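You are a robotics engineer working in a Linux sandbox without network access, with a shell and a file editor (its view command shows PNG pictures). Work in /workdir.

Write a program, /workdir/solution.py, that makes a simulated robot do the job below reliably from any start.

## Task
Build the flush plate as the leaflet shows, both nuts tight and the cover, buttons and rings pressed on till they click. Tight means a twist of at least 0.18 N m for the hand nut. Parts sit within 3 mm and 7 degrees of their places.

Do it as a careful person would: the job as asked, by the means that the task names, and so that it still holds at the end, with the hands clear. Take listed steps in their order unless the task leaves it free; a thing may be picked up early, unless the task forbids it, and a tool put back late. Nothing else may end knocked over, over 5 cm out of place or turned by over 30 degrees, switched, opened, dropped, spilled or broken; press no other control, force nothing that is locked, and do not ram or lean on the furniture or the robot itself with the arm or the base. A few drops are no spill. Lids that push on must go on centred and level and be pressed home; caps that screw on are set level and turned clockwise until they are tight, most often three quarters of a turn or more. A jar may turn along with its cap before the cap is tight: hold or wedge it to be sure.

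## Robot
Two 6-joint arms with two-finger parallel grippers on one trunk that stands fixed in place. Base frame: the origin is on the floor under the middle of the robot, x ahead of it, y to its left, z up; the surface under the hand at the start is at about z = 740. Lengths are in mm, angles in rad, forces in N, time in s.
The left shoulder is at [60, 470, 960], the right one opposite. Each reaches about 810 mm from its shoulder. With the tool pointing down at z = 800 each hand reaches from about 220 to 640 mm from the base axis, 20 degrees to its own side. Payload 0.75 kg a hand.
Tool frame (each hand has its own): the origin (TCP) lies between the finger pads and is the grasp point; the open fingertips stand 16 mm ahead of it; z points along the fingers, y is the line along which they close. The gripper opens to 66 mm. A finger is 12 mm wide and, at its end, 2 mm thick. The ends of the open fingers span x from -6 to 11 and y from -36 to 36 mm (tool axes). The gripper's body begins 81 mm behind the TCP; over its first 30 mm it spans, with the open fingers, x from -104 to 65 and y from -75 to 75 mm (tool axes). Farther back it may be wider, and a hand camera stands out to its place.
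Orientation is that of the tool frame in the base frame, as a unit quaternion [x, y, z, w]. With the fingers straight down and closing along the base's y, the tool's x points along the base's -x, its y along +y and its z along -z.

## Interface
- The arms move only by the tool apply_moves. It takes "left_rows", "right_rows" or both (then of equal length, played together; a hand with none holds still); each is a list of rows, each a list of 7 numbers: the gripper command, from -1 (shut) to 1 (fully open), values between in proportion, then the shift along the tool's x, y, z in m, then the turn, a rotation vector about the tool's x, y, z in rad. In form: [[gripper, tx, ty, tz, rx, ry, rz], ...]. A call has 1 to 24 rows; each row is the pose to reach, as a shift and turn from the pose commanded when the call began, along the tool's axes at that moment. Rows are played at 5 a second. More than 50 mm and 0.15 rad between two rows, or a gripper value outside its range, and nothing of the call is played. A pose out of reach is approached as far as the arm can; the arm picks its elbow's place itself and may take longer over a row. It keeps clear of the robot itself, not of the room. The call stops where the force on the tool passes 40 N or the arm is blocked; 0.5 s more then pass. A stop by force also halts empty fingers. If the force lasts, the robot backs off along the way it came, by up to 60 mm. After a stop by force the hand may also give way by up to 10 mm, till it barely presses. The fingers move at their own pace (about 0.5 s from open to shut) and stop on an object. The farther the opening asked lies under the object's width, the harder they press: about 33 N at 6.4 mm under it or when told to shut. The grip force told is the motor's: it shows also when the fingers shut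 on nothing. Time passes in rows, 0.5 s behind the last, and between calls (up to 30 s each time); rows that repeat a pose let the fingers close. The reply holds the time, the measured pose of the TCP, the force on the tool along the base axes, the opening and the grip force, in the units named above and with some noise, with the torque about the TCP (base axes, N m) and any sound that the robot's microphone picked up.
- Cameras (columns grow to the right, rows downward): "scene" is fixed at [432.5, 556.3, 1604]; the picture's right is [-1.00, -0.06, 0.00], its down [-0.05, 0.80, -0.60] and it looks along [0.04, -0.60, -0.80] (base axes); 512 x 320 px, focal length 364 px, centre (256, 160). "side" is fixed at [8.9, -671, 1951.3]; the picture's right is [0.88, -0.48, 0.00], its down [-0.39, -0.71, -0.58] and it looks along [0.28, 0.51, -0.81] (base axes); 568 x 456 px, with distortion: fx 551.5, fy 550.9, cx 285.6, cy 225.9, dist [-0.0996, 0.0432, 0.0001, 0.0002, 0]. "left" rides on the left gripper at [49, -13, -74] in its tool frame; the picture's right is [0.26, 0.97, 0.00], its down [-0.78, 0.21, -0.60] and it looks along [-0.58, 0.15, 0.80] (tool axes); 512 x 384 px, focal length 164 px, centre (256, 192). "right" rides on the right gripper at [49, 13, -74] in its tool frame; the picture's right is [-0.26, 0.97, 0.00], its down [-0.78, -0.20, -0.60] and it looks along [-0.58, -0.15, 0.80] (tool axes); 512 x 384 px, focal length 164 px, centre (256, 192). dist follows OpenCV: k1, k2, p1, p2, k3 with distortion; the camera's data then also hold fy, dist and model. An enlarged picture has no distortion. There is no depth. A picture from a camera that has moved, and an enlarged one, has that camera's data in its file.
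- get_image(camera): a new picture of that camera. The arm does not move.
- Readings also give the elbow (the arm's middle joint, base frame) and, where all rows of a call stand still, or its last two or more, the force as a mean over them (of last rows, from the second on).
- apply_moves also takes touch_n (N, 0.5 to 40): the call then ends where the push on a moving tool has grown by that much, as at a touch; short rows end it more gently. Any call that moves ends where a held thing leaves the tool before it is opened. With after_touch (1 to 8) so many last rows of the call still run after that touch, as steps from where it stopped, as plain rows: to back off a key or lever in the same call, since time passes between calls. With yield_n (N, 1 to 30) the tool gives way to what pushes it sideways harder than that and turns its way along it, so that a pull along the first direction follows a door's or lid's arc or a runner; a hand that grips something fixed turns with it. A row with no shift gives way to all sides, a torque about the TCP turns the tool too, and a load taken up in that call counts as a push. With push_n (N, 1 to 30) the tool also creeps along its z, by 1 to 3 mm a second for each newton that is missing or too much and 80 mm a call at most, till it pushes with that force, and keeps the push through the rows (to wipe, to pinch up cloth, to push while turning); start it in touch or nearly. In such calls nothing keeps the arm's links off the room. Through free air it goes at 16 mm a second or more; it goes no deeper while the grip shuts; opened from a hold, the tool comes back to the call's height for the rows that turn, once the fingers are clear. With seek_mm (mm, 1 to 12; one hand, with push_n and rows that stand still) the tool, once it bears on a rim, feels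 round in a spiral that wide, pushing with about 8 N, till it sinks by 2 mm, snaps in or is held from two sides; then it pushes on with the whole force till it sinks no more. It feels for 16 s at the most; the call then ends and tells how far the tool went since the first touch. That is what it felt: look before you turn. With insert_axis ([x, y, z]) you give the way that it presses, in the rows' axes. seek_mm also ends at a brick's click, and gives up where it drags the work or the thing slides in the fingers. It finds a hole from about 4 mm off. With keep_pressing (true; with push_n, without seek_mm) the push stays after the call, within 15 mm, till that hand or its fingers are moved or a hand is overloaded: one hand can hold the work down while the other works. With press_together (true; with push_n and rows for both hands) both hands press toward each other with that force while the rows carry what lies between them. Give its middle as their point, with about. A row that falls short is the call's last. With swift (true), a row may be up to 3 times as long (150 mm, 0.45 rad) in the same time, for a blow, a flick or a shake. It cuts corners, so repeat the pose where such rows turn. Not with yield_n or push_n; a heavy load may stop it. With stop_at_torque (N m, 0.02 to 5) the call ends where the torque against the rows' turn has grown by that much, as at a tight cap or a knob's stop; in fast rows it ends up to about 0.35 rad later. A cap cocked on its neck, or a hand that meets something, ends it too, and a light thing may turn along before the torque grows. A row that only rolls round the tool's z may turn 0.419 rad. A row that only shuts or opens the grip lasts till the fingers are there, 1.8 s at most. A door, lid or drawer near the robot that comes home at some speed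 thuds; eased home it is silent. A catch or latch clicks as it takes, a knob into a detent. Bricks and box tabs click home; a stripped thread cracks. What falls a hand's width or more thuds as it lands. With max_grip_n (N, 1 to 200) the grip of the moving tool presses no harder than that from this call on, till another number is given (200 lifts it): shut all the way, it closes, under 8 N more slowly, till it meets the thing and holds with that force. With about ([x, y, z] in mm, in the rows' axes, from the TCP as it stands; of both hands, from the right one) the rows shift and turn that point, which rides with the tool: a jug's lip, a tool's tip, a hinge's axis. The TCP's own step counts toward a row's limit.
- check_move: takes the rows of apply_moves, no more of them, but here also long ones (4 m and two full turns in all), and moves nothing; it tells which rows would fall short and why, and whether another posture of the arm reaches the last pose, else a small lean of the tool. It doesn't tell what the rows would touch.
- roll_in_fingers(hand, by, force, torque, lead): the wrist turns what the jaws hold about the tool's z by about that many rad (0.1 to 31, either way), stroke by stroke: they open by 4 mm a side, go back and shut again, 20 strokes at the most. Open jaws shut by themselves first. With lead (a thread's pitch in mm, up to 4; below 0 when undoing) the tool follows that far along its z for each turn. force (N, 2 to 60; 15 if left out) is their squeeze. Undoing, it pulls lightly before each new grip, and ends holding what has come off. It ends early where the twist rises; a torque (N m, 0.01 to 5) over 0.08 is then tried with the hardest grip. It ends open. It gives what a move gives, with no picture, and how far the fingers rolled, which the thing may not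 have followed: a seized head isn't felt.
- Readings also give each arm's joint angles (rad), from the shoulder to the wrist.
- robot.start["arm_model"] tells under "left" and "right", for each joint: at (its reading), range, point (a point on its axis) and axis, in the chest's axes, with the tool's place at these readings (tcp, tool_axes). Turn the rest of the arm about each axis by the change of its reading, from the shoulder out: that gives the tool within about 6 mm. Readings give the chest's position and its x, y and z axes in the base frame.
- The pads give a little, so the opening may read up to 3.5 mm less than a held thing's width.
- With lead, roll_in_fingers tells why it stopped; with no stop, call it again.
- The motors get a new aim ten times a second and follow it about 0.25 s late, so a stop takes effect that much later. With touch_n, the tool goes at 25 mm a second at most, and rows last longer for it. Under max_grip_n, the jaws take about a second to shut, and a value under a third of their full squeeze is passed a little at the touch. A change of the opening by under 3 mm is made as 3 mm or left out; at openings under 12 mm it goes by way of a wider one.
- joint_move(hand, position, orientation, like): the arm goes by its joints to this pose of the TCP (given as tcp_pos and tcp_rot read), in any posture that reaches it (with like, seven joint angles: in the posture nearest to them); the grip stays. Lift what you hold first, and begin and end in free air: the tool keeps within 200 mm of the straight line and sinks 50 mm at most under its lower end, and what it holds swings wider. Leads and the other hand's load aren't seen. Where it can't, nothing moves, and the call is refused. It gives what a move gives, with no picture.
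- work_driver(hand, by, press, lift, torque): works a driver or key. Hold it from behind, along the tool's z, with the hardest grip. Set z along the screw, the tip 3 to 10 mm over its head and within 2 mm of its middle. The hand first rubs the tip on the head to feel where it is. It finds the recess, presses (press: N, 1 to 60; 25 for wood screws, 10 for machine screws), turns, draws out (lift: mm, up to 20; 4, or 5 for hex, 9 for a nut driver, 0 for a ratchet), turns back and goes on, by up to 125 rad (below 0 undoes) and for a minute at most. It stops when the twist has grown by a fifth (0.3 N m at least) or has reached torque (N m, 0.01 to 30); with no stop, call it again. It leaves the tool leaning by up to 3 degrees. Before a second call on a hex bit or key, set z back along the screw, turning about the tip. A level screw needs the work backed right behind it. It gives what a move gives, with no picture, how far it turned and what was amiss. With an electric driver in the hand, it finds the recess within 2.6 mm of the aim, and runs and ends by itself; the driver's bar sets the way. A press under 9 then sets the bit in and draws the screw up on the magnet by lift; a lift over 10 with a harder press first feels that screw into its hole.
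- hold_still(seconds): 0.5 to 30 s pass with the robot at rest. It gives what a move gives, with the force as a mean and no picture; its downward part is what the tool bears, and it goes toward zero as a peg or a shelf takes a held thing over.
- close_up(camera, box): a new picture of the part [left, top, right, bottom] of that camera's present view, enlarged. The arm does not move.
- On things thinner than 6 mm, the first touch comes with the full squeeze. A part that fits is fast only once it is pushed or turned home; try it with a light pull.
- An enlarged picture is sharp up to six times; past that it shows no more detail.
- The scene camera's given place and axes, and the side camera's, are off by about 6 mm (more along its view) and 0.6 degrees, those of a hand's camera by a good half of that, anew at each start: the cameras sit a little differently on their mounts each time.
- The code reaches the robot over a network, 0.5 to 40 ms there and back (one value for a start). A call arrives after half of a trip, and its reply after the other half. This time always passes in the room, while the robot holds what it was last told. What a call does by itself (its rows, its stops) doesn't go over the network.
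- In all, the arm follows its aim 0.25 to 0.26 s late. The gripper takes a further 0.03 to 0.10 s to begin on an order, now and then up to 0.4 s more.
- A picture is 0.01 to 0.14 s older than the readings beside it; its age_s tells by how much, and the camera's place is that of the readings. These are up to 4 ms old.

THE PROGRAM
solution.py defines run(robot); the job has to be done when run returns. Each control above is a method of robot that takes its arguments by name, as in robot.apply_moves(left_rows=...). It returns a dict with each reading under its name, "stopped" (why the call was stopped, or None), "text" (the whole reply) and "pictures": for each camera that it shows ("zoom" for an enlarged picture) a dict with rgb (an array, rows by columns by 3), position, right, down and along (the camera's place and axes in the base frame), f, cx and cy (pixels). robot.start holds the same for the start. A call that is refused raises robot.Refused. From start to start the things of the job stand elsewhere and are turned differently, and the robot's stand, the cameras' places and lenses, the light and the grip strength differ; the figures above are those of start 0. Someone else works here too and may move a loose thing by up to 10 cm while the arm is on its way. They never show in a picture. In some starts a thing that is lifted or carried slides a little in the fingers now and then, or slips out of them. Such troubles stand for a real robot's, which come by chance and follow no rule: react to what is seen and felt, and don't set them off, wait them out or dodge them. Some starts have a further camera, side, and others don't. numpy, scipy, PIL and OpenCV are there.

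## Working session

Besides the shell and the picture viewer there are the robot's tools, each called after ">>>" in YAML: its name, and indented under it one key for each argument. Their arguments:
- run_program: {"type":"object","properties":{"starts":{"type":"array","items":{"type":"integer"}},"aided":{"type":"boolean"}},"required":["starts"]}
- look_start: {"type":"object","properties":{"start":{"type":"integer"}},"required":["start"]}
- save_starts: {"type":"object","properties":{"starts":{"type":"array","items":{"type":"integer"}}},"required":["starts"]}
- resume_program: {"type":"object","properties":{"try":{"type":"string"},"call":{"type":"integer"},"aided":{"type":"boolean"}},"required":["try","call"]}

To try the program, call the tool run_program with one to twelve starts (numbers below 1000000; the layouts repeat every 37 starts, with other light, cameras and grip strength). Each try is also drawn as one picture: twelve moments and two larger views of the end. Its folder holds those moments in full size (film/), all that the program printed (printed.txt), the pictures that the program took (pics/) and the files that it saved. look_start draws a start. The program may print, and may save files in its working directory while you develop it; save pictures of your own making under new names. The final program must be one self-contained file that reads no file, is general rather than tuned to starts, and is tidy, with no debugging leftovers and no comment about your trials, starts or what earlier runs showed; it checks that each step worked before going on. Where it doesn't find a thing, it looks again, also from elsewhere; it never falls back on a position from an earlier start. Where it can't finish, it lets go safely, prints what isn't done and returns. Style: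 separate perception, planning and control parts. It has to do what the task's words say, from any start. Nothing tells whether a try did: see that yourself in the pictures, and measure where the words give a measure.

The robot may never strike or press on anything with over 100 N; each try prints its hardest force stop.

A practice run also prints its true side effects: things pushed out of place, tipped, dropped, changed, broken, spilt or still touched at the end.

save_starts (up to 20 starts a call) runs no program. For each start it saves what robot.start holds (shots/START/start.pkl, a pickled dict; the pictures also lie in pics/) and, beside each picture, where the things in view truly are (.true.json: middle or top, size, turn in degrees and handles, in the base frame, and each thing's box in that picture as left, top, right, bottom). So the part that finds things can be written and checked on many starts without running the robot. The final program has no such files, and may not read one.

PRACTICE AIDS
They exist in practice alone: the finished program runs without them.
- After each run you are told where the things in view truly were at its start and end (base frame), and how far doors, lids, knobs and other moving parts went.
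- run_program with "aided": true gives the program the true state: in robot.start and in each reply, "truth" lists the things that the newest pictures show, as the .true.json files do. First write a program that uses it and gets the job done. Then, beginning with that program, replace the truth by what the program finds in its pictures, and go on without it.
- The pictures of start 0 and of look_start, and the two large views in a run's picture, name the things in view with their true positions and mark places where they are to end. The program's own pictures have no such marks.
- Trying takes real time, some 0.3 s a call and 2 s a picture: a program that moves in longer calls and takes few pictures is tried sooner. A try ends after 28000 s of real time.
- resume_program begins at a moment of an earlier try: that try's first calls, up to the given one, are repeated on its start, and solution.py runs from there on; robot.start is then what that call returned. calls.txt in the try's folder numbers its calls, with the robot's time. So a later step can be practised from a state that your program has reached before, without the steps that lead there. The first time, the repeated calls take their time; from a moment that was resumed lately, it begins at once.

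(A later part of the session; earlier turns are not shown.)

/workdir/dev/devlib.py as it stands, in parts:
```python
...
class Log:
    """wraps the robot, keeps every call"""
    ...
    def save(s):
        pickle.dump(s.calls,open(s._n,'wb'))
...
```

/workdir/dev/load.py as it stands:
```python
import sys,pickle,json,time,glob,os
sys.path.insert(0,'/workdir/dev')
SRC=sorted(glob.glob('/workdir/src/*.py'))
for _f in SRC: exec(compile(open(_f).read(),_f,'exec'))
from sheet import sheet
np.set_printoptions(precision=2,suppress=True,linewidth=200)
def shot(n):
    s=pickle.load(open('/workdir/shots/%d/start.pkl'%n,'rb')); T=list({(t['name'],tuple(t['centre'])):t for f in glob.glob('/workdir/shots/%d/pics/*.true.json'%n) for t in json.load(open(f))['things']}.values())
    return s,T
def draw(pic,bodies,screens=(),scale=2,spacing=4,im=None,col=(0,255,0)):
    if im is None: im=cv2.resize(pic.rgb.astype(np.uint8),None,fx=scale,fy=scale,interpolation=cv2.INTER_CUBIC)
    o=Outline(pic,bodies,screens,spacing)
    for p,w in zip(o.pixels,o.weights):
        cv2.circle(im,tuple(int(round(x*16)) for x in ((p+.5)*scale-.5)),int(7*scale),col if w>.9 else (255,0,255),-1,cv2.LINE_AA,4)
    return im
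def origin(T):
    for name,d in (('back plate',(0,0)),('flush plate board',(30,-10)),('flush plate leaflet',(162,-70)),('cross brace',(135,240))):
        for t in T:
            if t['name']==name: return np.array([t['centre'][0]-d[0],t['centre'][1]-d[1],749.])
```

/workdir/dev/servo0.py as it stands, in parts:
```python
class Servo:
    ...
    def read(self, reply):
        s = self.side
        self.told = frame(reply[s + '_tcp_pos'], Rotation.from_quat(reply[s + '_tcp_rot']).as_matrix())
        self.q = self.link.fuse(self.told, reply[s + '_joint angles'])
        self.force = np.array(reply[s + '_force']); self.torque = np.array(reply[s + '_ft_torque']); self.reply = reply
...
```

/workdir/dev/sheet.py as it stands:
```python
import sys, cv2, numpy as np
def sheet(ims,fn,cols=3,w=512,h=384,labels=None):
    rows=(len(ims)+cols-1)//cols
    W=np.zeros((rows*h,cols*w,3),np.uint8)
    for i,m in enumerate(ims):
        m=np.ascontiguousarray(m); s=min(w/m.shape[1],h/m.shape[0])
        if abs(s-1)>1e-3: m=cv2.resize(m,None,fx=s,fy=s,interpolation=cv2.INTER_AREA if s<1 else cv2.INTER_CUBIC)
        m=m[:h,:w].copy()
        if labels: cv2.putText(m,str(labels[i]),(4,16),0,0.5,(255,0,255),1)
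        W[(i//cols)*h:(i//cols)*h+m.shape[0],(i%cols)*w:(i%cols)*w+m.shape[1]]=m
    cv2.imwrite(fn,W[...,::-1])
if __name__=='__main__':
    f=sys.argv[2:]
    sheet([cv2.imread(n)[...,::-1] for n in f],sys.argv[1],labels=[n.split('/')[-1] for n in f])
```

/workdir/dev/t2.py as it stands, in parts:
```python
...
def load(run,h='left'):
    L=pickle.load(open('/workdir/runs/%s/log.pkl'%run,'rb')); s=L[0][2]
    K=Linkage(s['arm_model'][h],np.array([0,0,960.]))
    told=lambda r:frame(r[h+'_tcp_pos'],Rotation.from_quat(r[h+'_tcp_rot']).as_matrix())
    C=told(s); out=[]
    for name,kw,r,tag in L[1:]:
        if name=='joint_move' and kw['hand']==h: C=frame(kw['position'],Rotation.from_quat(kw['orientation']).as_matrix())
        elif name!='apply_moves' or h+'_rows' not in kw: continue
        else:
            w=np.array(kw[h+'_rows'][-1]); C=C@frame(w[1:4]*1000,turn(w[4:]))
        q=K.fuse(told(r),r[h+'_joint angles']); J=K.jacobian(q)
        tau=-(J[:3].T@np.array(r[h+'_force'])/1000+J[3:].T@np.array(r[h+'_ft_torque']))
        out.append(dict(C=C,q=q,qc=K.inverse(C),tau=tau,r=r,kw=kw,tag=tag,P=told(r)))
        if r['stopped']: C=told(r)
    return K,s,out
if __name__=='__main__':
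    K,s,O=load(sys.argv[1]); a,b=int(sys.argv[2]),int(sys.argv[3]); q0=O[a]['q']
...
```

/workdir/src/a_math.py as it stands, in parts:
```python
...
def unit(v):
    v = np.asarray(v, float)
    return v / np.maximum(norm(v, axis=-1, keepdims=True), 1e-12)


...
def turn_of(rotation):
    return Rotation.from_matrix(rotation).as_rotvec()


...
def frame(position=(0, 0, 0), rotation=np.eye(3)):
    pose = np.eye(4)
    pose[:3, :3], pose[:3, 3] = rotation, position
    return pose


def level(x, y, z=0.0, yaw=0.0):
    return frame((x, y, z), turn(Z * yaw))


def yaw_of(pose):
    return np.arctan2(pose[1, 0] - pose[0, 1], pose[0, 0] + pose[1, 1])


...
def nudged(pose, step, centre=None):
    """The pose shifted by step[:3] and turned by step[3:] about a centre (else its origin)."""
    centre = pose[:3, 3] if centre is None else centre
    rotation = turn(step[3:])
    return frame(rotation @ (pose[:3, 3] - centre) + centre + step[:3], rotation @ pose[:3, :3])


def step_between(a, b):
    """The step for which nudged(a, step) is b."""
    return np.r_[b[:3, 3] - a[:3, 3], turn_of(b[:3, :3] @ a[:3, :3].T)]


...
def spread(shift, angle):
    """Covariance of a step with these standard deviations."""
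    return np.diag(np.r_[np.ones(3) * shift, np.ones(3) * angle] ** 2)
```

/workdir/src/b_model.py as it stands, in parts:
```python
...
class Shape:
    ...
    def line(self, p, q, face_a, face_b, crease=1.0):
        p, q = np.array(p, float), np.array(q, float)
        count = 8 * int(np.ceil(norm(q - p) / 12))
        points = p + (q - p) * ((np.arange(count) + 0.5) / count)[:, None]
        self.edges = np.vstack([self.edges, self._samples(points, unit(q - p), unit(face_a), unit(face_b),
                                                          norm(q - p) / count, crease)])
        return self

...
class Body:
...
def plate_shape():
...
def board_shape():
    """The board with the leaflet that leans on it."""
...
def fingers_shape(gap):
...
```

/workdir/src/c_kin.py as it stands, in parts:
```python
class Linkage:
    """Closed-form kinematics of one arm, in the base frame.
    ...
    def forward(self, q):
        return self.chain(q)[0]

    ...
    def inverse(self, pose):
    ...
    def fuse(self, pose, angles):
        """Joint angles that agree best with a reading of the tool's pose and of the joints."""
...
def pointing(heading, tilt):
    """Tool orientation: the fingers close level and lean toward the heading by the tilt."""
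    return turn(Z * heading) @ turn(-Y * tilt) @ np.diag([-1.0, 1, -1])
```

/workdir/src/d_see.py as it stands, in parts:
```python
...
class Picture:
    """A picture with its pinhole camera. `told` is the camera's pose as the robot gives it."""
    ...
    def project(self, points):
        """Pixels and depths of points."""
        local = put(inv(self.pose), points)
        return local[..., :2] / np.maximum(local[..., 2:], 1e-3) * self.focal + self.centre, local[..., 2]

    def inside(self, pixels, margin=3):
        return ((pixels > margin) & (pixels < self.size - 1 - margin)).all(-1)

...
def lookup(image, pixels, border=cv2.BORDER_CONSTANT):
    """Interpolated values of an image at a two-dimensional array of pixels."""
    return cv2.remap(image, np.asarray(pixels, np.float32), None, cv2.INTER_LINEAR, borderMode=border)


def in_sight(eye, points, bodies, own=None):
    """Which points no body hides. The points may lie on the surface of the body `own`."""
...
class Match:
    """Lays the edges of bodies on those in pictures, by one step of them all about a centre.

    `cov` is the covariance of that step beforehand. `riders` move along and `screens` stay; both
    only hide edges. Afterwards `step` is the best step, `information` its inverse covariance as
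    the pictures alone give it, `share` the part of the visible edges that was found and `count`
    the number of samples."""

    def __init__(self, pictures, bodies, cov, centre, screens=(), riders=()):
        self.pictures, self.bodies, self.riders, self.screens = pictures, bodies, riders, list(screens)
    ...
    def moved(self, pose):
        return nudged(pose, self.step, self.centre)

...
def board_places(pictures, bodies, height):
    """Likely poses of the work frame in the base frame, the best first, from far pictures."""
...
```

```bash
cd /workdir; cat >> src/d_see.py <<'E'


class Calibration:
    """Where one hand truly is in the work frame, learnt from where its camera is found to be.

    The unknowns are the work frame's place and turn (4), an offset of each joint (6) and the
    error of the camera's mount (6). What they leave over varies smoothly with the posture."""

    LEFT_OVER, JITTER, REACH = spread(0.8, 0.005), spread(0.15, 0.0007), 0.4

    def __init__(self, link, place, mount, mount_cov):
        self.link, self.mount = link, mount
        self.guess = np.r_[place[:3, 3], yaw_of(place), np.zeros(12)]
        self.prior = np.diag(np.r_[14, 14, 2, 0.03, [0.03] * 6, np.zeros(6)] ** 2)
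        self.prior[10:, 10:] = mount_cov
        self.values, self.sights = self.guess, []
        self.postures, self.slopes = np.zeros((0, 6)), np.zeros((0, 16))
        self.pulls, self.inverse = np.zeros((0, 6)), np.zeros((0, 0))

    @property
    def base(self):
        """The base frame in the work frame."""
        return inv(level(*self.values[:4]))

    @property
    def camera_in_tool(self):
        return nudged(self.mount, self.values[10:])

    def _nominal(self, q):
        """The camera's pose by the unknowns alone, and its slopes in them."""
        base, q = self.base, q + self.values[4:10]
        tool = self.link.forward(q)
        camera = tool @ self.camera_in_tool
        axes, tool_axes = np.kron(np.eye(2), base[:3, :3]), np.kron(np.eye(2), tool[:3, :3])
        place = -np.c_[np.eye(6)[:, :3], np.r_[np.cross(Z, camera[:3, 3] - self.values[:3]), Z]]
        return base @ camera, axes @ np.hstack([place, self.link.jacobian(q, camera[:3, 3]), tool_axes])

    def _likeness(self, q):
        return np.exp(-0.5 * ((self.postures - q) ** 2).sum(1) / self.REACH ** 2)

    def camera(self, q):
        nominal = self.base @ self.link.forward(q + self.values[4:10]) @ self.camera_in_tool
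        return nudged(nominal, self.LEFT_OVER @ (self._likeness(q) @ self.pulls))

    def camera_cov(self, q):
        slopes = self._nominal(q)[1]
        shared = slopes @ self.prior @ self.slopes.T + np.kron(self._likeness(q), self.LEFT_OVER)
        return slopes @ self.prior @ slopes.T + self.LEFT_OVER + self.JITTER - shared @ self.inverse @ shared.T

    def tool(self, q):
        return self.camera(q) @ inv(self.camera_in_tool)

    def true_joints(self, tool):
        return self.link.inverse(inv(self.base) @ tool)

    def joints(self, tool, rounds=2):
        """The joint readings at which the tool has this pose."""
        q = self.true_joints(tool) - self.values[4:10]
        for _ in range(rounds):
            q = self.true_joints(tool @ inv(self.tool(q)) @ self.base @ self.link.forward(q + self.values[4:10]))
            q = q - self.values[4:10]
        return q

    def learn(self, q, camera, information):
        """Takes in that the camera was found at this pose while the joints read q."""
        self.sights.append((q, camera, np.linalg.inv(information + np.linalg.inv(spread(50, 0.3))) + self.JITTER))
        if len(self.sights) > 36:
            postures = np.array([sight[0] for sight in self.sights])
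            del self.sights[np.argmin([norm(postures[k + 1:] - postures[k], axis=1).min() for k in range(32)])]
        self.postures = np.array([sight[0] for sight in self.sights])
        noise = np.kron([self._likeness(posture) for posture in self.postures], self.LEFT_OVER)
        for k, sight in enumerate(self.sights):
            noise[6 * k:6 * k + 6, 6 * k:6 * k + 6] += sight[2]
        for _ in range(3 if len(self.sights) < 8 else 1):
            poses, slopes = zip(*[self._nominal(posture) for posture in self.postures])
            self.slopes = np.vstack(slopes)
            misfit = np.concatenate([step_between(pose, sight[1]) for pose, sight in zip(poses, self.sights)])
            self.inverse = np.linalg.inv(self.slopes @ self.prior @ self.slopes.T + noise)
            pulls = self.inverse @ (misfit + self.slopes @ (self.values - self.guess))
            self.values, self.pulls = self.guess + self.prior @ self.slopes.T @ pulls, pulls.reshape(-1, 6)
E
cat > src/f_arm.py <<'E'


# ======================================================================================
# Control
# ======================================================================================

class Arm:
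    """One arm with its hand and camera. Poses are true poses of the tool in the work frame."""

    PLAY = np.array([2.0, 13, 3, 2, 2, 2.5]) / 1000  # how far a joint's order leads before it moves
    STEP = np.array([0.5, 0.5, 0.8, 1.2, 1.2, 1.5]) / 1000  # the least turn that is worth an order
    STIFFNESS = np.array([300, 120, 300, 90, 90, 90]) * 1000.0  # N mm per rad
    OPEN = 66.0

    def __init__(self, robot, side):
        self.robot, self.side, start = robot, side, robot.start
        model, chest = start['arm_model'][side], np.round(np.array(start['chest position']) / 5) * 5
        self.link = Linkage(model, chest)
        self.aim = self.link.forward(self.link.inverse(frame(model['tcp'] + chest, np.transpose(model['tool_axes']))))
        self.told_mount = inv(self.aim) @ Picture(start['pictures'][side]).told
        self._read(start)
        self.order, self.slack, self.opening = self.q, np.zeros(6), self.OPEN
        self.calibration = None

    def _read(self, reply):
        side = self.side
        self.told = frame(reply[side + '_tcp_pos'], Rotation.from_quat(reply[side + '_tcp_rot']).as_matrix())
        self.q = self.link.fuse(self.told, reply[side + '_joint angles'])
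        self.force, self.torque = np.array(reply[side + '_force']), np.array(reply[side + '_ft_torque'])
        self.gap, self.squeeze = reply[side + '_finger_gap'], reply[side + '_grip_force']
        self.reply = reply

    @property
    def pose(self):
        return self.calibration.tool(self.q)

    def send(self, orders, **options):
        """Plays joint orders, a row each or more. Tells whether they ran to their end."""
        poses, last = [], self.aim
        for order in orders:
            step = step_between(last, self.link.forward(np.clip(order, self.link.low + 0.01, self.link.high - 0.01)))
            count = int(max(norm(step[:3]) / 48, norm(step[3:]) / 0.145)) + 1
            poses += [nudged(last, step * (k + 1) / count) for k in range(count)]
            last = poses[-1]
        for first in range(0, len(poses), 24):
            steps = [inv(self.aim) @ pose for pose in poses[first:first + 24]]
            rows = [[float(v) for v in (2 * self.opening / self.OPEN - 1, *s[:3, 3] / 1000, *turn_of(s[:3, :3]))]
                    for s in steps]
            self._read(self.robot.apply_moves(**{self.side + '_rows': rows}, **options))
            self.aim, self.order = poses[first + len(rows) - 1], np.clip(orders[-1], self.link.low + 0.01, self.link.high - 0.01)
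            if self.reply['stopped']:
                self.aim, self.order, self.slack = self.told, self.q, np.zeros(6)
                print('STOP', self.reply['stopped'])
                return False
        return True

    def follow(self, postures, rest=0, **options):
        """Goes through joint postures, and takes up each joint's play where it turns round."""
        start, first = self.q, self.order
        at, order, slack, orders = start, first, self.slack, []
        for posture in postures:
            moves = np.abs(posture - at) > self.STEP
            taut = np.where(moves, np.sign(posture - at) * self.PLAY, slack)
            order = order + moves * (posture - at) + taut - slack
            at, slack = np.where(moves, posture, at), taut
            orders.append(order)
        if not self.send(orders + orders[-1:] * rest, **options):
            return False
        felt = np.clip(self.slack + (self.order - first) - (self.q - start), -self.PLAY, self.PLAY)
        self.slack = np.where(np.abs(at - start) > 0.015, slack, felt)
        return True

    def postures(self, goals, pace):
        """Postures along straight lines through the goals, about `pace` mm apart."""
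        last, postures = self.pose, []
        for goal in goals:
            step = step_between(last, goal)
            count = int(max(norm(step[:3]), 300 * norm(step[3:])) / pace) + 1
            postures += [self.calibration.joints(nudged(last, step * (k + 1) / count), 1) for k in range(count)]
            last = goal
        return postures

    def go(self, *goals, pace=28, **options):
        return self.follow(self.postures(goals, pace), **options)

    def set_gap(self, opening, **options):
        self.opening = float(np.clip(opening, 0, self.OPEN))
        self.send([self.order] * 3, **options)

    def miss(self, goal, point=np.zeros(3)):
        """How far a point of the tool is above its goal, and the step that it would still be off
        if the shoulder alone, the least precise joint, took it to that height."""
        pose = self.pose
        at, error = put(pose, point), np.r_[put(goal, point) - put(pose, point), step_between(pose, goal)[3:]]
        arc = self.jacobian(at)[:, 1]
        return -error[2], error - arc * error[2] / arc[2]

    def jacobian(self, at):
        base = self.calibration.base
        true = self.q + self.calibration.values[4:10]
        return np.kron(np.eye(2), base[:3, :3]) @ self.link.jacobian(true, put(inv(base), at))

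    def trim(self, goal, point=np.zeros(3), drop=0.0, gain=0.8, rows=1, **options):
        """Corrects part of what the tool is off its goal, and lowers it along the shoulder's arc."""
        error, jacobian = self.miss(goal, point)[1], self.jacobian(put(self.pose, point))
        error[3:] -= np.clip(error[3:], (-0.008, -0.008, 0), (0.008, 0.008, 0))
        change = np.linalg.solve(jacobian, gain * error)
        change[1] -= drop / jacobian[2, 1]
        if drop >= 0 and -0.012 < change[1] < 0:
            change[1] = 0
        return self.follow([self.q + change * (k + 1) / rows for k in range(rows)], **options)

    def snap(self, around=None):
        """A picture of the hand camera, or an enlarged one that holds the given points."""
        if around is None:
            picture = Picture(self.robot.get_image(camera=self.side)['pictures'][self.side])
        else:
            wide = Picture(self.robot.start['pictures'][self.side])
            wide.pose = self.calibration.camera(self.q)
            pixels = np.clip(wide.project(around)[0], 0, wide.size)
            half = wide.size / 2 * np.clip(((np.ptp(pixels, axis=0) + 12) / wide.size).max(), 1 / 6, 0.9)
            middle = np.clip((pixels.min(0) + pixels.max(0)) / 2, half, wide.size - half)
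            box = [int(round(v)) for v in (*(middle - half), *(middle + half))]
            picture = Picture(self.robot.close_up(camera=self.side, box=box)['pictures']['zoom'])
        self.q = self.link.inverse(picture.told @ inv(self.told_mount))
        picture.pose = self.calibration.camera(self.q)
        return picture
E
cat > dev/exp1.py <<'E'
def fit_mount(arm, pic):
    pic.pose = arm.told_mount
    m = Match([pic], [Body(fingers_shape(arm.gap))], spread(3, .007), arm.told_mount[:3, 3])
    return inv(m.moved(np.eye(4))) @ arm.told_mount, m
class Cell:
    def __init__(s, robot):
        s.robot = robot; s.arms = [Arm(robot, h) for h in ('left', 'right')]; s.L, s.R = s.arms
        s.plate, s.board = Body(plate_shape()), Body(board_shape()); s.fixed = [s.plate, s.board]; s.loose = []; s.held = {}
        P = robot.start['pictures']; s.n = 0
        place = board_places([(Picture(P['scene']), 2.0)], s.fixed, 749)[0][0]
        for a in s.arms:
            pic = Picture(P[a.side]); mount, m = fit_mount(a, pic)
            print(a.side, 'mount', m.step * [1, 1, 1, 1e3, 1e3, 1e3], '%.2f' % m.share, m.count)
            a.calibration = Calibration(a.link, place, mount, m.cov_after + spread(.1, .001))
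            pic.pose = a.calibration.camera(a.q); s.locate(a, [pic])
    def screens(s, a):
        out = [Body(fingers_shape(a.gap), a.pose)]
        if a in s.held: out.append(Body(s.held[a][0].shape, a.pose @ s.held[a][1]))
        return out
    def locate(s, a, pics, tag=''):
        cam = pics[-1].pose; t = time.time()
        m = Match(pics, s.fixed, a.calibration.camera_cov(a.q) * 1.5, cam[:3, 3], s.screens(a), s.loose)
        found = inv(m.moved(np.eye(4))) @ cam
        print('  locate', a.side, tag, m.step * [1, 1, 1, 1e3, 1e3, 1e3], 'share %.2f n %d' % (m.share, m.count), 'sd', np.sqrt(np.diag(m.cov_after))[:3], '%.1fs' % (time.time() - t))
        if m.share > .25: a.calibration.learn(a.q, found, m.information)
        for p in pics: p.pose = a.calibration.camera(a.q)
    def look(s, a, around=None, tag=''):
        pics = [a.snap()] + ([a.snap(around)] if around is not None else [])
        s.locate(a, pics, tag); return pics
    def show(s, a, pic, tag, extra=()):
        s.n += 1
        im = draw(pic, s.fixed + s.loose + s.screens(a) + list(extra), scale=2)
        cv2.imwrite('v%02d_%s.png' % (s.n, tag), im[..., ::-1])
    def view_pose(s, a, target, dist, lean, heading=None):
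        sh = put(a.calibration.base, a.link.shoulder); target = np.array(target, float)
        heading = np.arctan2(*(target - sh)[1::-1]) if heading is None else heading
        R = pointing(heading, lean); cam = frame((0, 0, 0), R) @ a.calibration.camera_in_tool
        return frame(target - cam[:3, 2] * dist - cam[:3, 3], R)
def corners(b, r, h): return put(b, [(x, y, z) for x in (-r, r) for y in (-r, r) for z in (0, h)])
E
cat > solution.py <<'E'
exec(open('/workdir/dev/load.py').read()); exec(open('/workdir/dev/exp1.py').read())
from devlib import Log
def run(robot):
    R=Log(robot); C=Cell(R); print(origin(robot.start['truth']))
    for a,sg in ((C.L,1),(C.R,-1)):
        home=a.pose
        for tgt,d,lean in (((-60,60*sg,0),330,-.3),((0,0,0),230,0),((-40,230*sg,0),300,-.35),((60,150*sg,0),260,.1),((0,30*sg,0),200,.3),((-110,100*sg,0),230,-.2)):
            P=C.view_pose(a,tgt,d,lean); a.go(P,rest=1); p=C.look(a); C.show(a,p[0],a.side)
        print(a.calibration.values*([1]*3+[1e3]*7+[1]*3+[1e3]*3))
        a.go(frame((-200,250*sg,220),pointing(-sg*.6,.2)))
    for w,a,sg in ((C.L,C.R,-1),(C.R,C.L,1)):
        for hd in (0,1.3,):
            a.go(frame((-170,40*sg,150),pointing(-sg*hd,.2)))
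            w.go(C.view_pose(w,(-170,40*sg,230),260,.85),rest=1)
            a._read(w.reply); p=C.look(w); pickle.dump((p[0],a.pose,a.gap),open('tool_%s_%d.pkl'%(a.side,hd),'wb')) if 0 else np.savez('tool_%s_%d'%(a.side,hd),cam=p[0].pose,tool=a.pose,k=len(R.calls)-1)
        w.go(frame((-200,-250*sg,220),pointing(sg*.6,.2))); a.go(frame((-200,250*sg,220),pointing(-sg*.6,.2)))
    R.save()
E
```

```text
(no output)
```

>>> run_program:
  starts: [6]
  aided: true

```text
start 6: the program ran to its end; ended at 58 s after 42 calls; force stops 0; side effects: none; picture: runs/013_start6/film.png
truly, at the start (base frame, mm): cross brace middle [607.0, 255.0, 764.0], turned -90.0 degrees; red push rod middle [313.0, 49.0, 766.0], turned 58.0 degrees; return spring middle [385.0, 78.0, 756.0], turned -31.0 degrees; blue push rod middle [352.0, 35.0, 766.0], turned -9.0 degrees; return spring middle [366.0, 282.0, 756.0], turned -24.0 degrees; hand nut middle [517.0, 270.0, 757.0], turned -91.0 degrees; large flush button middle [344.0, -87.0, 761.0], turned -8.0 degrees; hand nut middle [476.0, 256.0, 757.0], turned 4.0 degrees; small flush button middle [320.0, -193.0, 761.0], turned -84.0 degrees; cover plate middle [496.0, -219.0, 767.0], turned -90.0 degrees; large trim ring middle [332.0, 143.0, 754.0], turned 99.0 degrees; small trim ring middle [326.0, -306.0, 754.0], turned 118.0 degrees; back plate middle [472.0, 15.0, 769.0], turned -90.0 degrees; flush plate board middle [502.0, 5.0, 749.0], turned -90.0 degrees; flush plate leaflet middle [634.0, -55.0, 897.0], turned -90.0 degrees; guest soap middle [385.0, -380.0, 751.0], turned -90.0 degrees
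truly, at the end (base frame, mm): cross brace middle [607.0, 255.0, 764.0], turned -90.0 degrees; red push rod middle [313.0, 49.0, 766.0], turned 58.0 degrees; return spring middle [385.0, 78.0, 756.0], turned -31.0 degrees; blue push rod middle [352.0, 35.0, 766.0], turned -9.0 degrees; return spring middle [366.0, 282.0, 756.0], turned -24.0 degrees; hand nut middle [517.0, 270.0, 757.0], turned -91.0 degrees; large flush button middle [344.0, -87.0, 761.0], turned -8.0 degrees; hand nut middle [476.0, 256.0, 757.0], turned 4.0 degrees; small flush button middle [320.0, -193.0, 761.0], turned -84.0 degrees; cover plate middle [496.0, -219.0, 767.0], turned -90.0 degrees; large trim ring middle [332.0, 143.0, 754.0], turned 99.0 degrees; small trim ring middle [326.0, -306.0, 754.0], turned 118.0 degrees; guest soap middle [385.0, -380.0, 751.0], turned -90.0 degrees; lip balm tin middle [468.0, -380.0, 750.0], turned -90.0 degrees; green guest tray left inner wall middle [448.0, -462.0, 741.0], turned to -0.0 degrees (shut 90.0, open 0.0); green guest tray left front ear middle [372.0, -508.0, 741.0], turned to -0.0 degrees (shut 90.0, open 0.0)
truly, parts that move: green guest tray left inner wall turns from 90 (shut) to 0 (open) degrees: -0 at the start, -0 to -0 on the way, -0 at the end; green guest tray left front ear turns from 90 (shut) to 0 (open) degrees: -0 at the start, -0 to -0 on the way, -0 at the end
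left mount [-0.71  1.07 -6.56  0.44  2.05 -4.39] 0.92 122
  locate left  [-10.56  17.05   0.68  24.74 -13.18   7.21] share 0.60 n 330 sd [1.1  0.53 1.32] 0.1s
right mount [ 0.18  1.48  1.48  2.26  2.3  -2.67] 0.96 112
  locate right  [-11.97  20.48   2.52  26.85   5.26 -49.55] share 0.62 n 278 sd [1.73 1.14 1.22] 0.1s
[472.  15. 749.]
  locate left  [-0.39 -0.49  0.35 -0.84 -7.63 -4.19] share 0.49 n 344 sd [1.36 0.95 1.23] 0.0s
  locate left  [-0.27 -0.05 -4.79 -1.76 -5.89  2.68] share 0.61 n 403 sd [0.42 0.38 0.37] 0.0s
  locate left  [ 1.31 -0.38 -0.72  1.64  2.8  -0.36] share 0.64 n 221 sd [1.1  0.78 0.97] 0.1s
  locate left  [-0.46 -0.38 -0.41  2.1  -2.92  1.73] share 0.62 n 279 sd [0.58 0.36 0.43] 0.0s
  locate left  [-0.57  0.34  0.15 -0.38 -2.66  1.29] share 0.61 n 375 sd [0.26 0.21 0.3 ] 0.0s
  locate left  [-0.29 -0.25 -0.31 -0.62  1.05 -0.87] share 0.59 n 439 sd [0.41 0.58 0.62] 0.0s
[471.32  11.69 748.13  -6.58   3.63  -3.92  10.86 -23.76 -11.62  17.13   0.05   0.47  -0.19   4.37   0.62   2.66]
  locate right  [ -4.76   0.96  -2.54  -3.19 -18.58   3.18] share 0.57 n 393 sd [0.84 1.01 0.67] 0.0s
  locate right  [ 0.3   2.44  1.62 -0.33 -2.46 -0.68] share 0.58 n 421 sd [0.38 0.41 0.3 ] 0.1s
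  locate right  [-1.38 -0.08 -0.6   2.35  0.69 -1.66] share 0.64 n 217 sd [1.17 0.98 0.66] 0.0s
  locate right  [-0.47  0.04 -1.34  1.3  -2.07  0.43] share 0.53 n 208 sd [0.67 0.58 0.4 ] 0.1s
  locate right  [ 0.48  0.29  0.71 -0.44 -2.08  0.29] share 0.57 n 371 sd [0.26 0.24 0.23] 0.0s
  locate right  [ 0.26 -0.15 -0.22 -1.62 -2.66  0.55] share 0.58 n 451 sd [0.39 0.49 0.39] 0.1s
[476.73   5.72 746.84 -20.05 -14.41   8.12  -2.8  -15.48  20.62 -40.16   0.17  -0.38  -0.21  -3.37  -1.21  -2.1 ]
  locate left  [-1.68 -0.19  0.29  0.75 -0.67 -0.05] share 0.72 n 386 sd [0.46 0.8  1.11] 0.0s
  locate left  [-0.18  0.13  0.06 -0.06 -0.9   0.39] share 0.73 n 393 sd [0.39 0.65 0.97] 0.1s
  locate right  [ 0.87 -0.14 -0.4  -1.3   0.52 -0.18] share 0.63 n 331 sd [0.63 0.95 1.25] 0.0s
  locate right  [ 0.29 -0.04 -0.06  0.65 -0.3  -0.02] share 0.64 n 337 sd [0.55 0.79 1.13] 0.0s
```

```bash
cd /workdir; cat runs/013_start6/printed.txt
```

```text
left mount [-0.71  1.07 -6.56  0.44  2.05 -4.39] 0.92 122
  locate left  [-10.56  17.05   0.68  24.74 -13.18   7.21] share 0.60 n 330 sd [1.1  0.53 1.32] 0.1s
right mount [ 0.18  1.48  1.48  2.26  2.3  -2.67] 0.96 112
  locate right  [-11.97  20.48   2.52  26.85   5.26 -49.55] share 0.62 n 278 sd [1.73 1.14 1.22] 0.1s
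[472.  15. 749.]
  locate left  [-0.39 -0.49  0.35 -0.84 -7.63 -4.19] share 0.49 n 344 sd [1.36 0.95 1.23] 0.0s
  locate left  [-0.27 -0.05 -4.79 -1.76 -5.89  2.68] share 0.61 n 403 sd [0.42 0.38 0.37] 0.0s
  locate left  [ 1.31 -0.38 -0.72  1.64  2.8  -0.36] share 0.64 n 221 sd [1.1  0.78 0.97] 0.1s
  locate left  [-0.46 -0.38 -0.41  2.1  -2.92  1.73] share 0.62 n 279 sd [0.58 0.36 0.43] 0.0s
  locate left  [-0.57  0.34  0.15 -0.38 -2.66  1.29] share 0.61 n 375 sd [0.26 0.21 0.3 ] 0.0s
  locate left  [-0.29 -0.25 -0.31 -0.62  1.05 -0.87] share 0.59 n 439 sd [0.41 0.58 0.62] 0.0s
[471.32  11.69 748.13  -6.58   3.63  -3.92  10.86 -23.76 -11.62  17.13   0.05   0.47  -0.19   4.37   0.62   2.66]
  locate right  [ -4.76   0.96  -2.54  -3.19 -18.58   3.18] share 0.57 n 393 sd [0.84 1.01 0.67] 0.0s
  locate right  [ 0.3   2.44  1.62 -0.33 -2.46 -0.68] share 0.58 n 421 sd [0.38 0.41 0.3 ] 0.1s
  locate right  [-1.38 -0.08 -0.6   2.35  0.69 -1.66] share 0.64 n 217 sd [1.17 0.98 0.66] 0.0s
  locate right  [-0.47  0.04 -1.34  1.3  -2.07  0.43] share 0.53 n 208 sd [0.67 0.58 0.4 ] 0.1s
  locate right  [ 0.48  0.29  0.71 -0.44 -2.08  0.29] share 0.57 n 371 sd [0.26 0.24 0.23] 0.0s
  locate right  [ 0.26 -0.15 -0.22 -1.62 -2.66  0.55] share 0.58 n 451 sd [0.39 0.49 0.39] 0.1s
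[476.73   5.72 746.84 -20.05 -14.41   8.12  -2.8  -15.48  20.62 -40.16   0.17  -0.38  -0.21  -3.37  -1.21  -2.1 ]
  locate left  [-1.68 -0.19  0.29  0.75 -0.67 -0.05] share 0.72 n 386 sd [0.46 0.8  1.11] 0.0s
  locate left  [-0.18  0.13  0.06 -0.06 -0.9   0.39] share 0.73 n 393 sd [0.39 0.65 0.97] 0.1s
  locate right  [ 0.87 -0.14 -0.4  -1.3   0.52 -0.18] share 0.63 n 331 sd [0.63 0.95 1.25] 0.0s
  locate right  [ 0.29 -0.04 -0.06  0.65 -0.3  -0.02] share 0.64 n 337 sd [0.55 0.79 1.13] 0.0s
```

```bash
cd /workdir/dev; cat > t5.py <<'E'
from load import *
L=pickle.load(open('/workdir/runs/013_start6/log.pkl','rb')); ims=[];lab=[]
for f in sorted(glob.glob('/workdir/runs/013_start6/tool_*.npz')):
    d=np.load(f); p=Picture(list(L[int(d['k'])][2]['pictures'].values())[0]); p.pose=d['cam']; eye=put(inv(d['tool']),p.pose[:3,3])
    ax=0 if abs(eye[1])>abs(eye[0]) else 1
    u,v=np.meshgrid(np.arange(-140,140,.5),np.arange(-220,40,.5)); P=np.zeros(u.shape+(3,)); P[...,ax]=u; P[...,2]=v
    im=lookup(p.rgb,p.project(put(d['tool'],P))[0]); im=(255*(im/255)**.55).astype(np.uint8)
    for k in range(-140,140,20): cv2.line(im,((k+140)*2,0),((k+140)*2,520),(0,255,0) if k else (255,0,0),1) if k%40==0 else 0; cv2.putText(im,str(k),((k+140)*2,12),0,.35,(255,255,0))
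    for k in range(-220,40,20): cv2.line(im,(0,(k+220)*2),(560,(k+220)*2),(0,255,0) if k else (255,0,0),1) if k%40==0 else 0; cv2.putText(im,str(k),(0,(k+220)*2),0,.35,(255,255,0))
    ims.append(im); lab.append('      '+f[-11:-4]+' xy'[ax+1]+str(eye.round()))
sheet(ims,'/tmp/s.png',cols=2,w=560,h=520,labels=None); print(lab)
E
python3 t5.py
```

```text
['      _left_0x[ 116. -220. -130.]', '      _left_1x[-189. -195.  -71.]', '      right_0x[ 121.  211. -136.]', '      right_1x[-183.  202.  -72.]']
```

View /tmp/s.png

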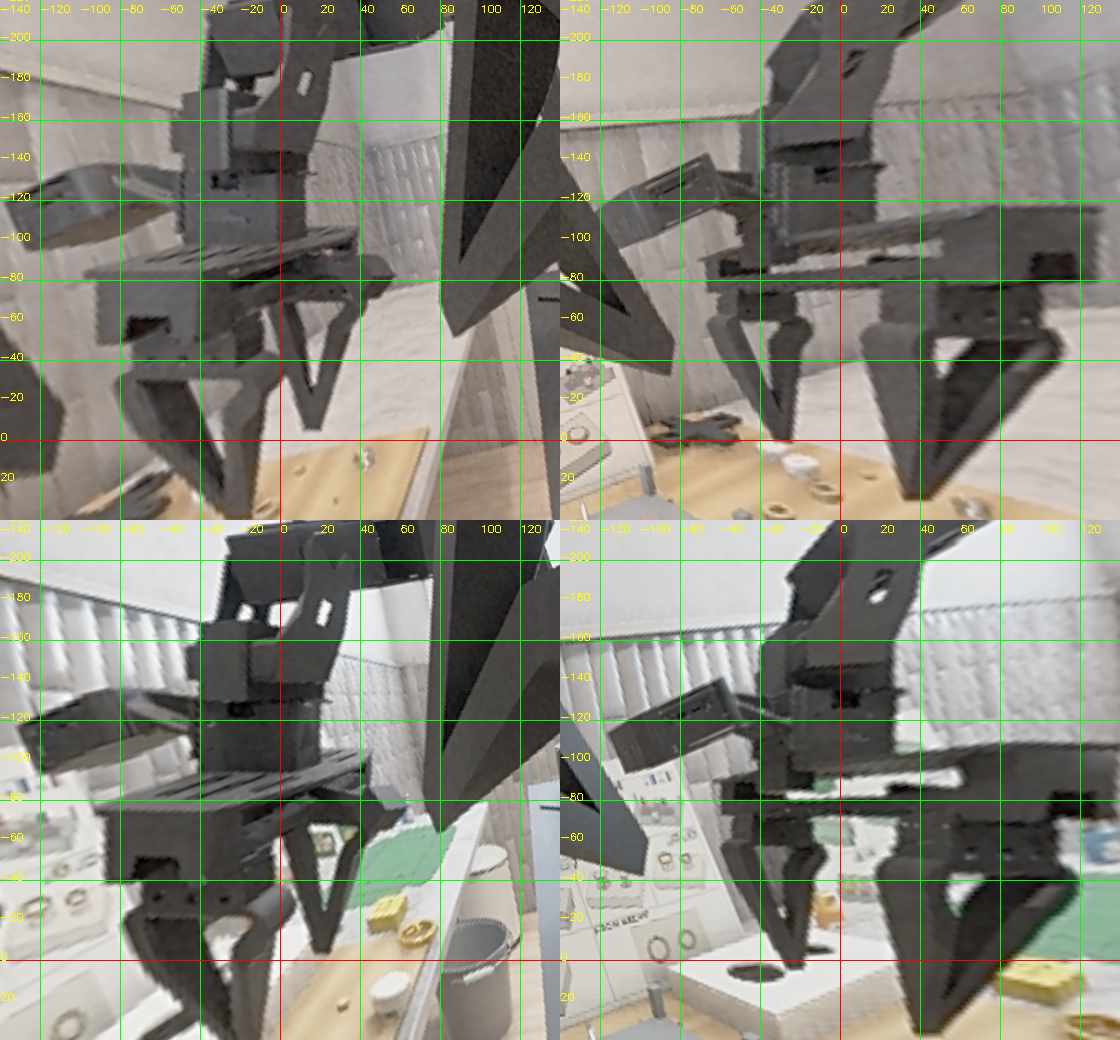

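```bash
cd /workdir/dev; cat > replay.py <<'E'
from load import *
exec(open('/workdir/dev/exp1.py').read())
class Fake:
    class Refused(Exception): pass
    def __init__(s,run): s.L=pickle.load(open('/workdir/runs/%s/log.pkl'%run,'rb')); s.start=s.L[0][2]
def calibrated(run,upto=None,quiet=True):
    """all hand pictures of a run, with fitted poses"""
    import io,contextlib
    F=Fake(run); out=[]
    with contextlib.redirect_stdout(io.StringIO() if quiet else sys.stdout):
        C=Cell(F)
        for k,(name,kw,r,tag) in enumerate(F.L[1:upto],1):
            if 'left_tcp_pos' in r:
                for a in C.arms: a._read(r)
            if name in('get_image','close_up') and kw['camera'] in('left','right'):
                a=C.L if kw['camera']=='left' else C.R; p=Picture(list(r['pictures'].values())[0])
                a.q=a.link.inverse(p.told@inv(a.told_mount)); p.pose=a.calibration.camera(a.q); p.q=a.q; p.arm=a; p.k=k; p.gap=a.gap; p.tag=tag
                if name=='get_image': C.locate(a,[p])
                p.tool=a.pose; out.append(p)
    return C,out
def ortho(pics,z=0,res=.6,x=(-170,225),y=(-350,350)):
    u,v=np.meshgrid(np.arange(y[1],y[0],-res),np.arange(x[1],x[0],-res)); P=np.dstack([v,u,0*u+z]); best=np.zeros(u.shape); im=np.zeros(u.shape+(3,))
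    for p in pics:
        px,d=p.project(P); ray=unit(P-p.pose[:3,3]); w=p.inside(px)*(d>10)*(-ray[...,2])**3*p.focal/np.maximum(d,1)
        w*=in_sight(p.pose[:3,3],P.reshape(-1,3),[Body(fingers_shape(p.gap),p.tool)]).reshape(u.shape)
        m=w>best; im[m]=lookup(p.rgb,px)[m]; best[m]=w[m]
    im=im.astype(np.uint8).copy()
    for k in range(-150,250,50): cv2.putText(im,'-%d'%k if 0 else str(k),(0,int((x[1]-k)/res)+4),0,.4,(0,0,255)); cv2.line(im,(30,int((x[1]-k)/res)),(im.shape[1],int((x[1]-k)/res)),(0,120,255),1) if k%100==0 else 0
    for k in range(-300,350,50): cv2.putText(im,str(k),(int((y[1]-k)/res),12),0,.4,(0,0,255)); cv2.line(im,(int((y[1]-k)/res),15),(int((y[1]-k)/res),im.shape[0]),(0,120,255),1) if k%100==0 else 0
    return im
if __name__=='__main__':
    C,P=calibrated(sys.argv[1]); cv2.imwrite('/tmp/s.png',ortho(P[:12],8)[...,::-1])
E
python3 replay.py 013_start6
```

```text
(no output)
```

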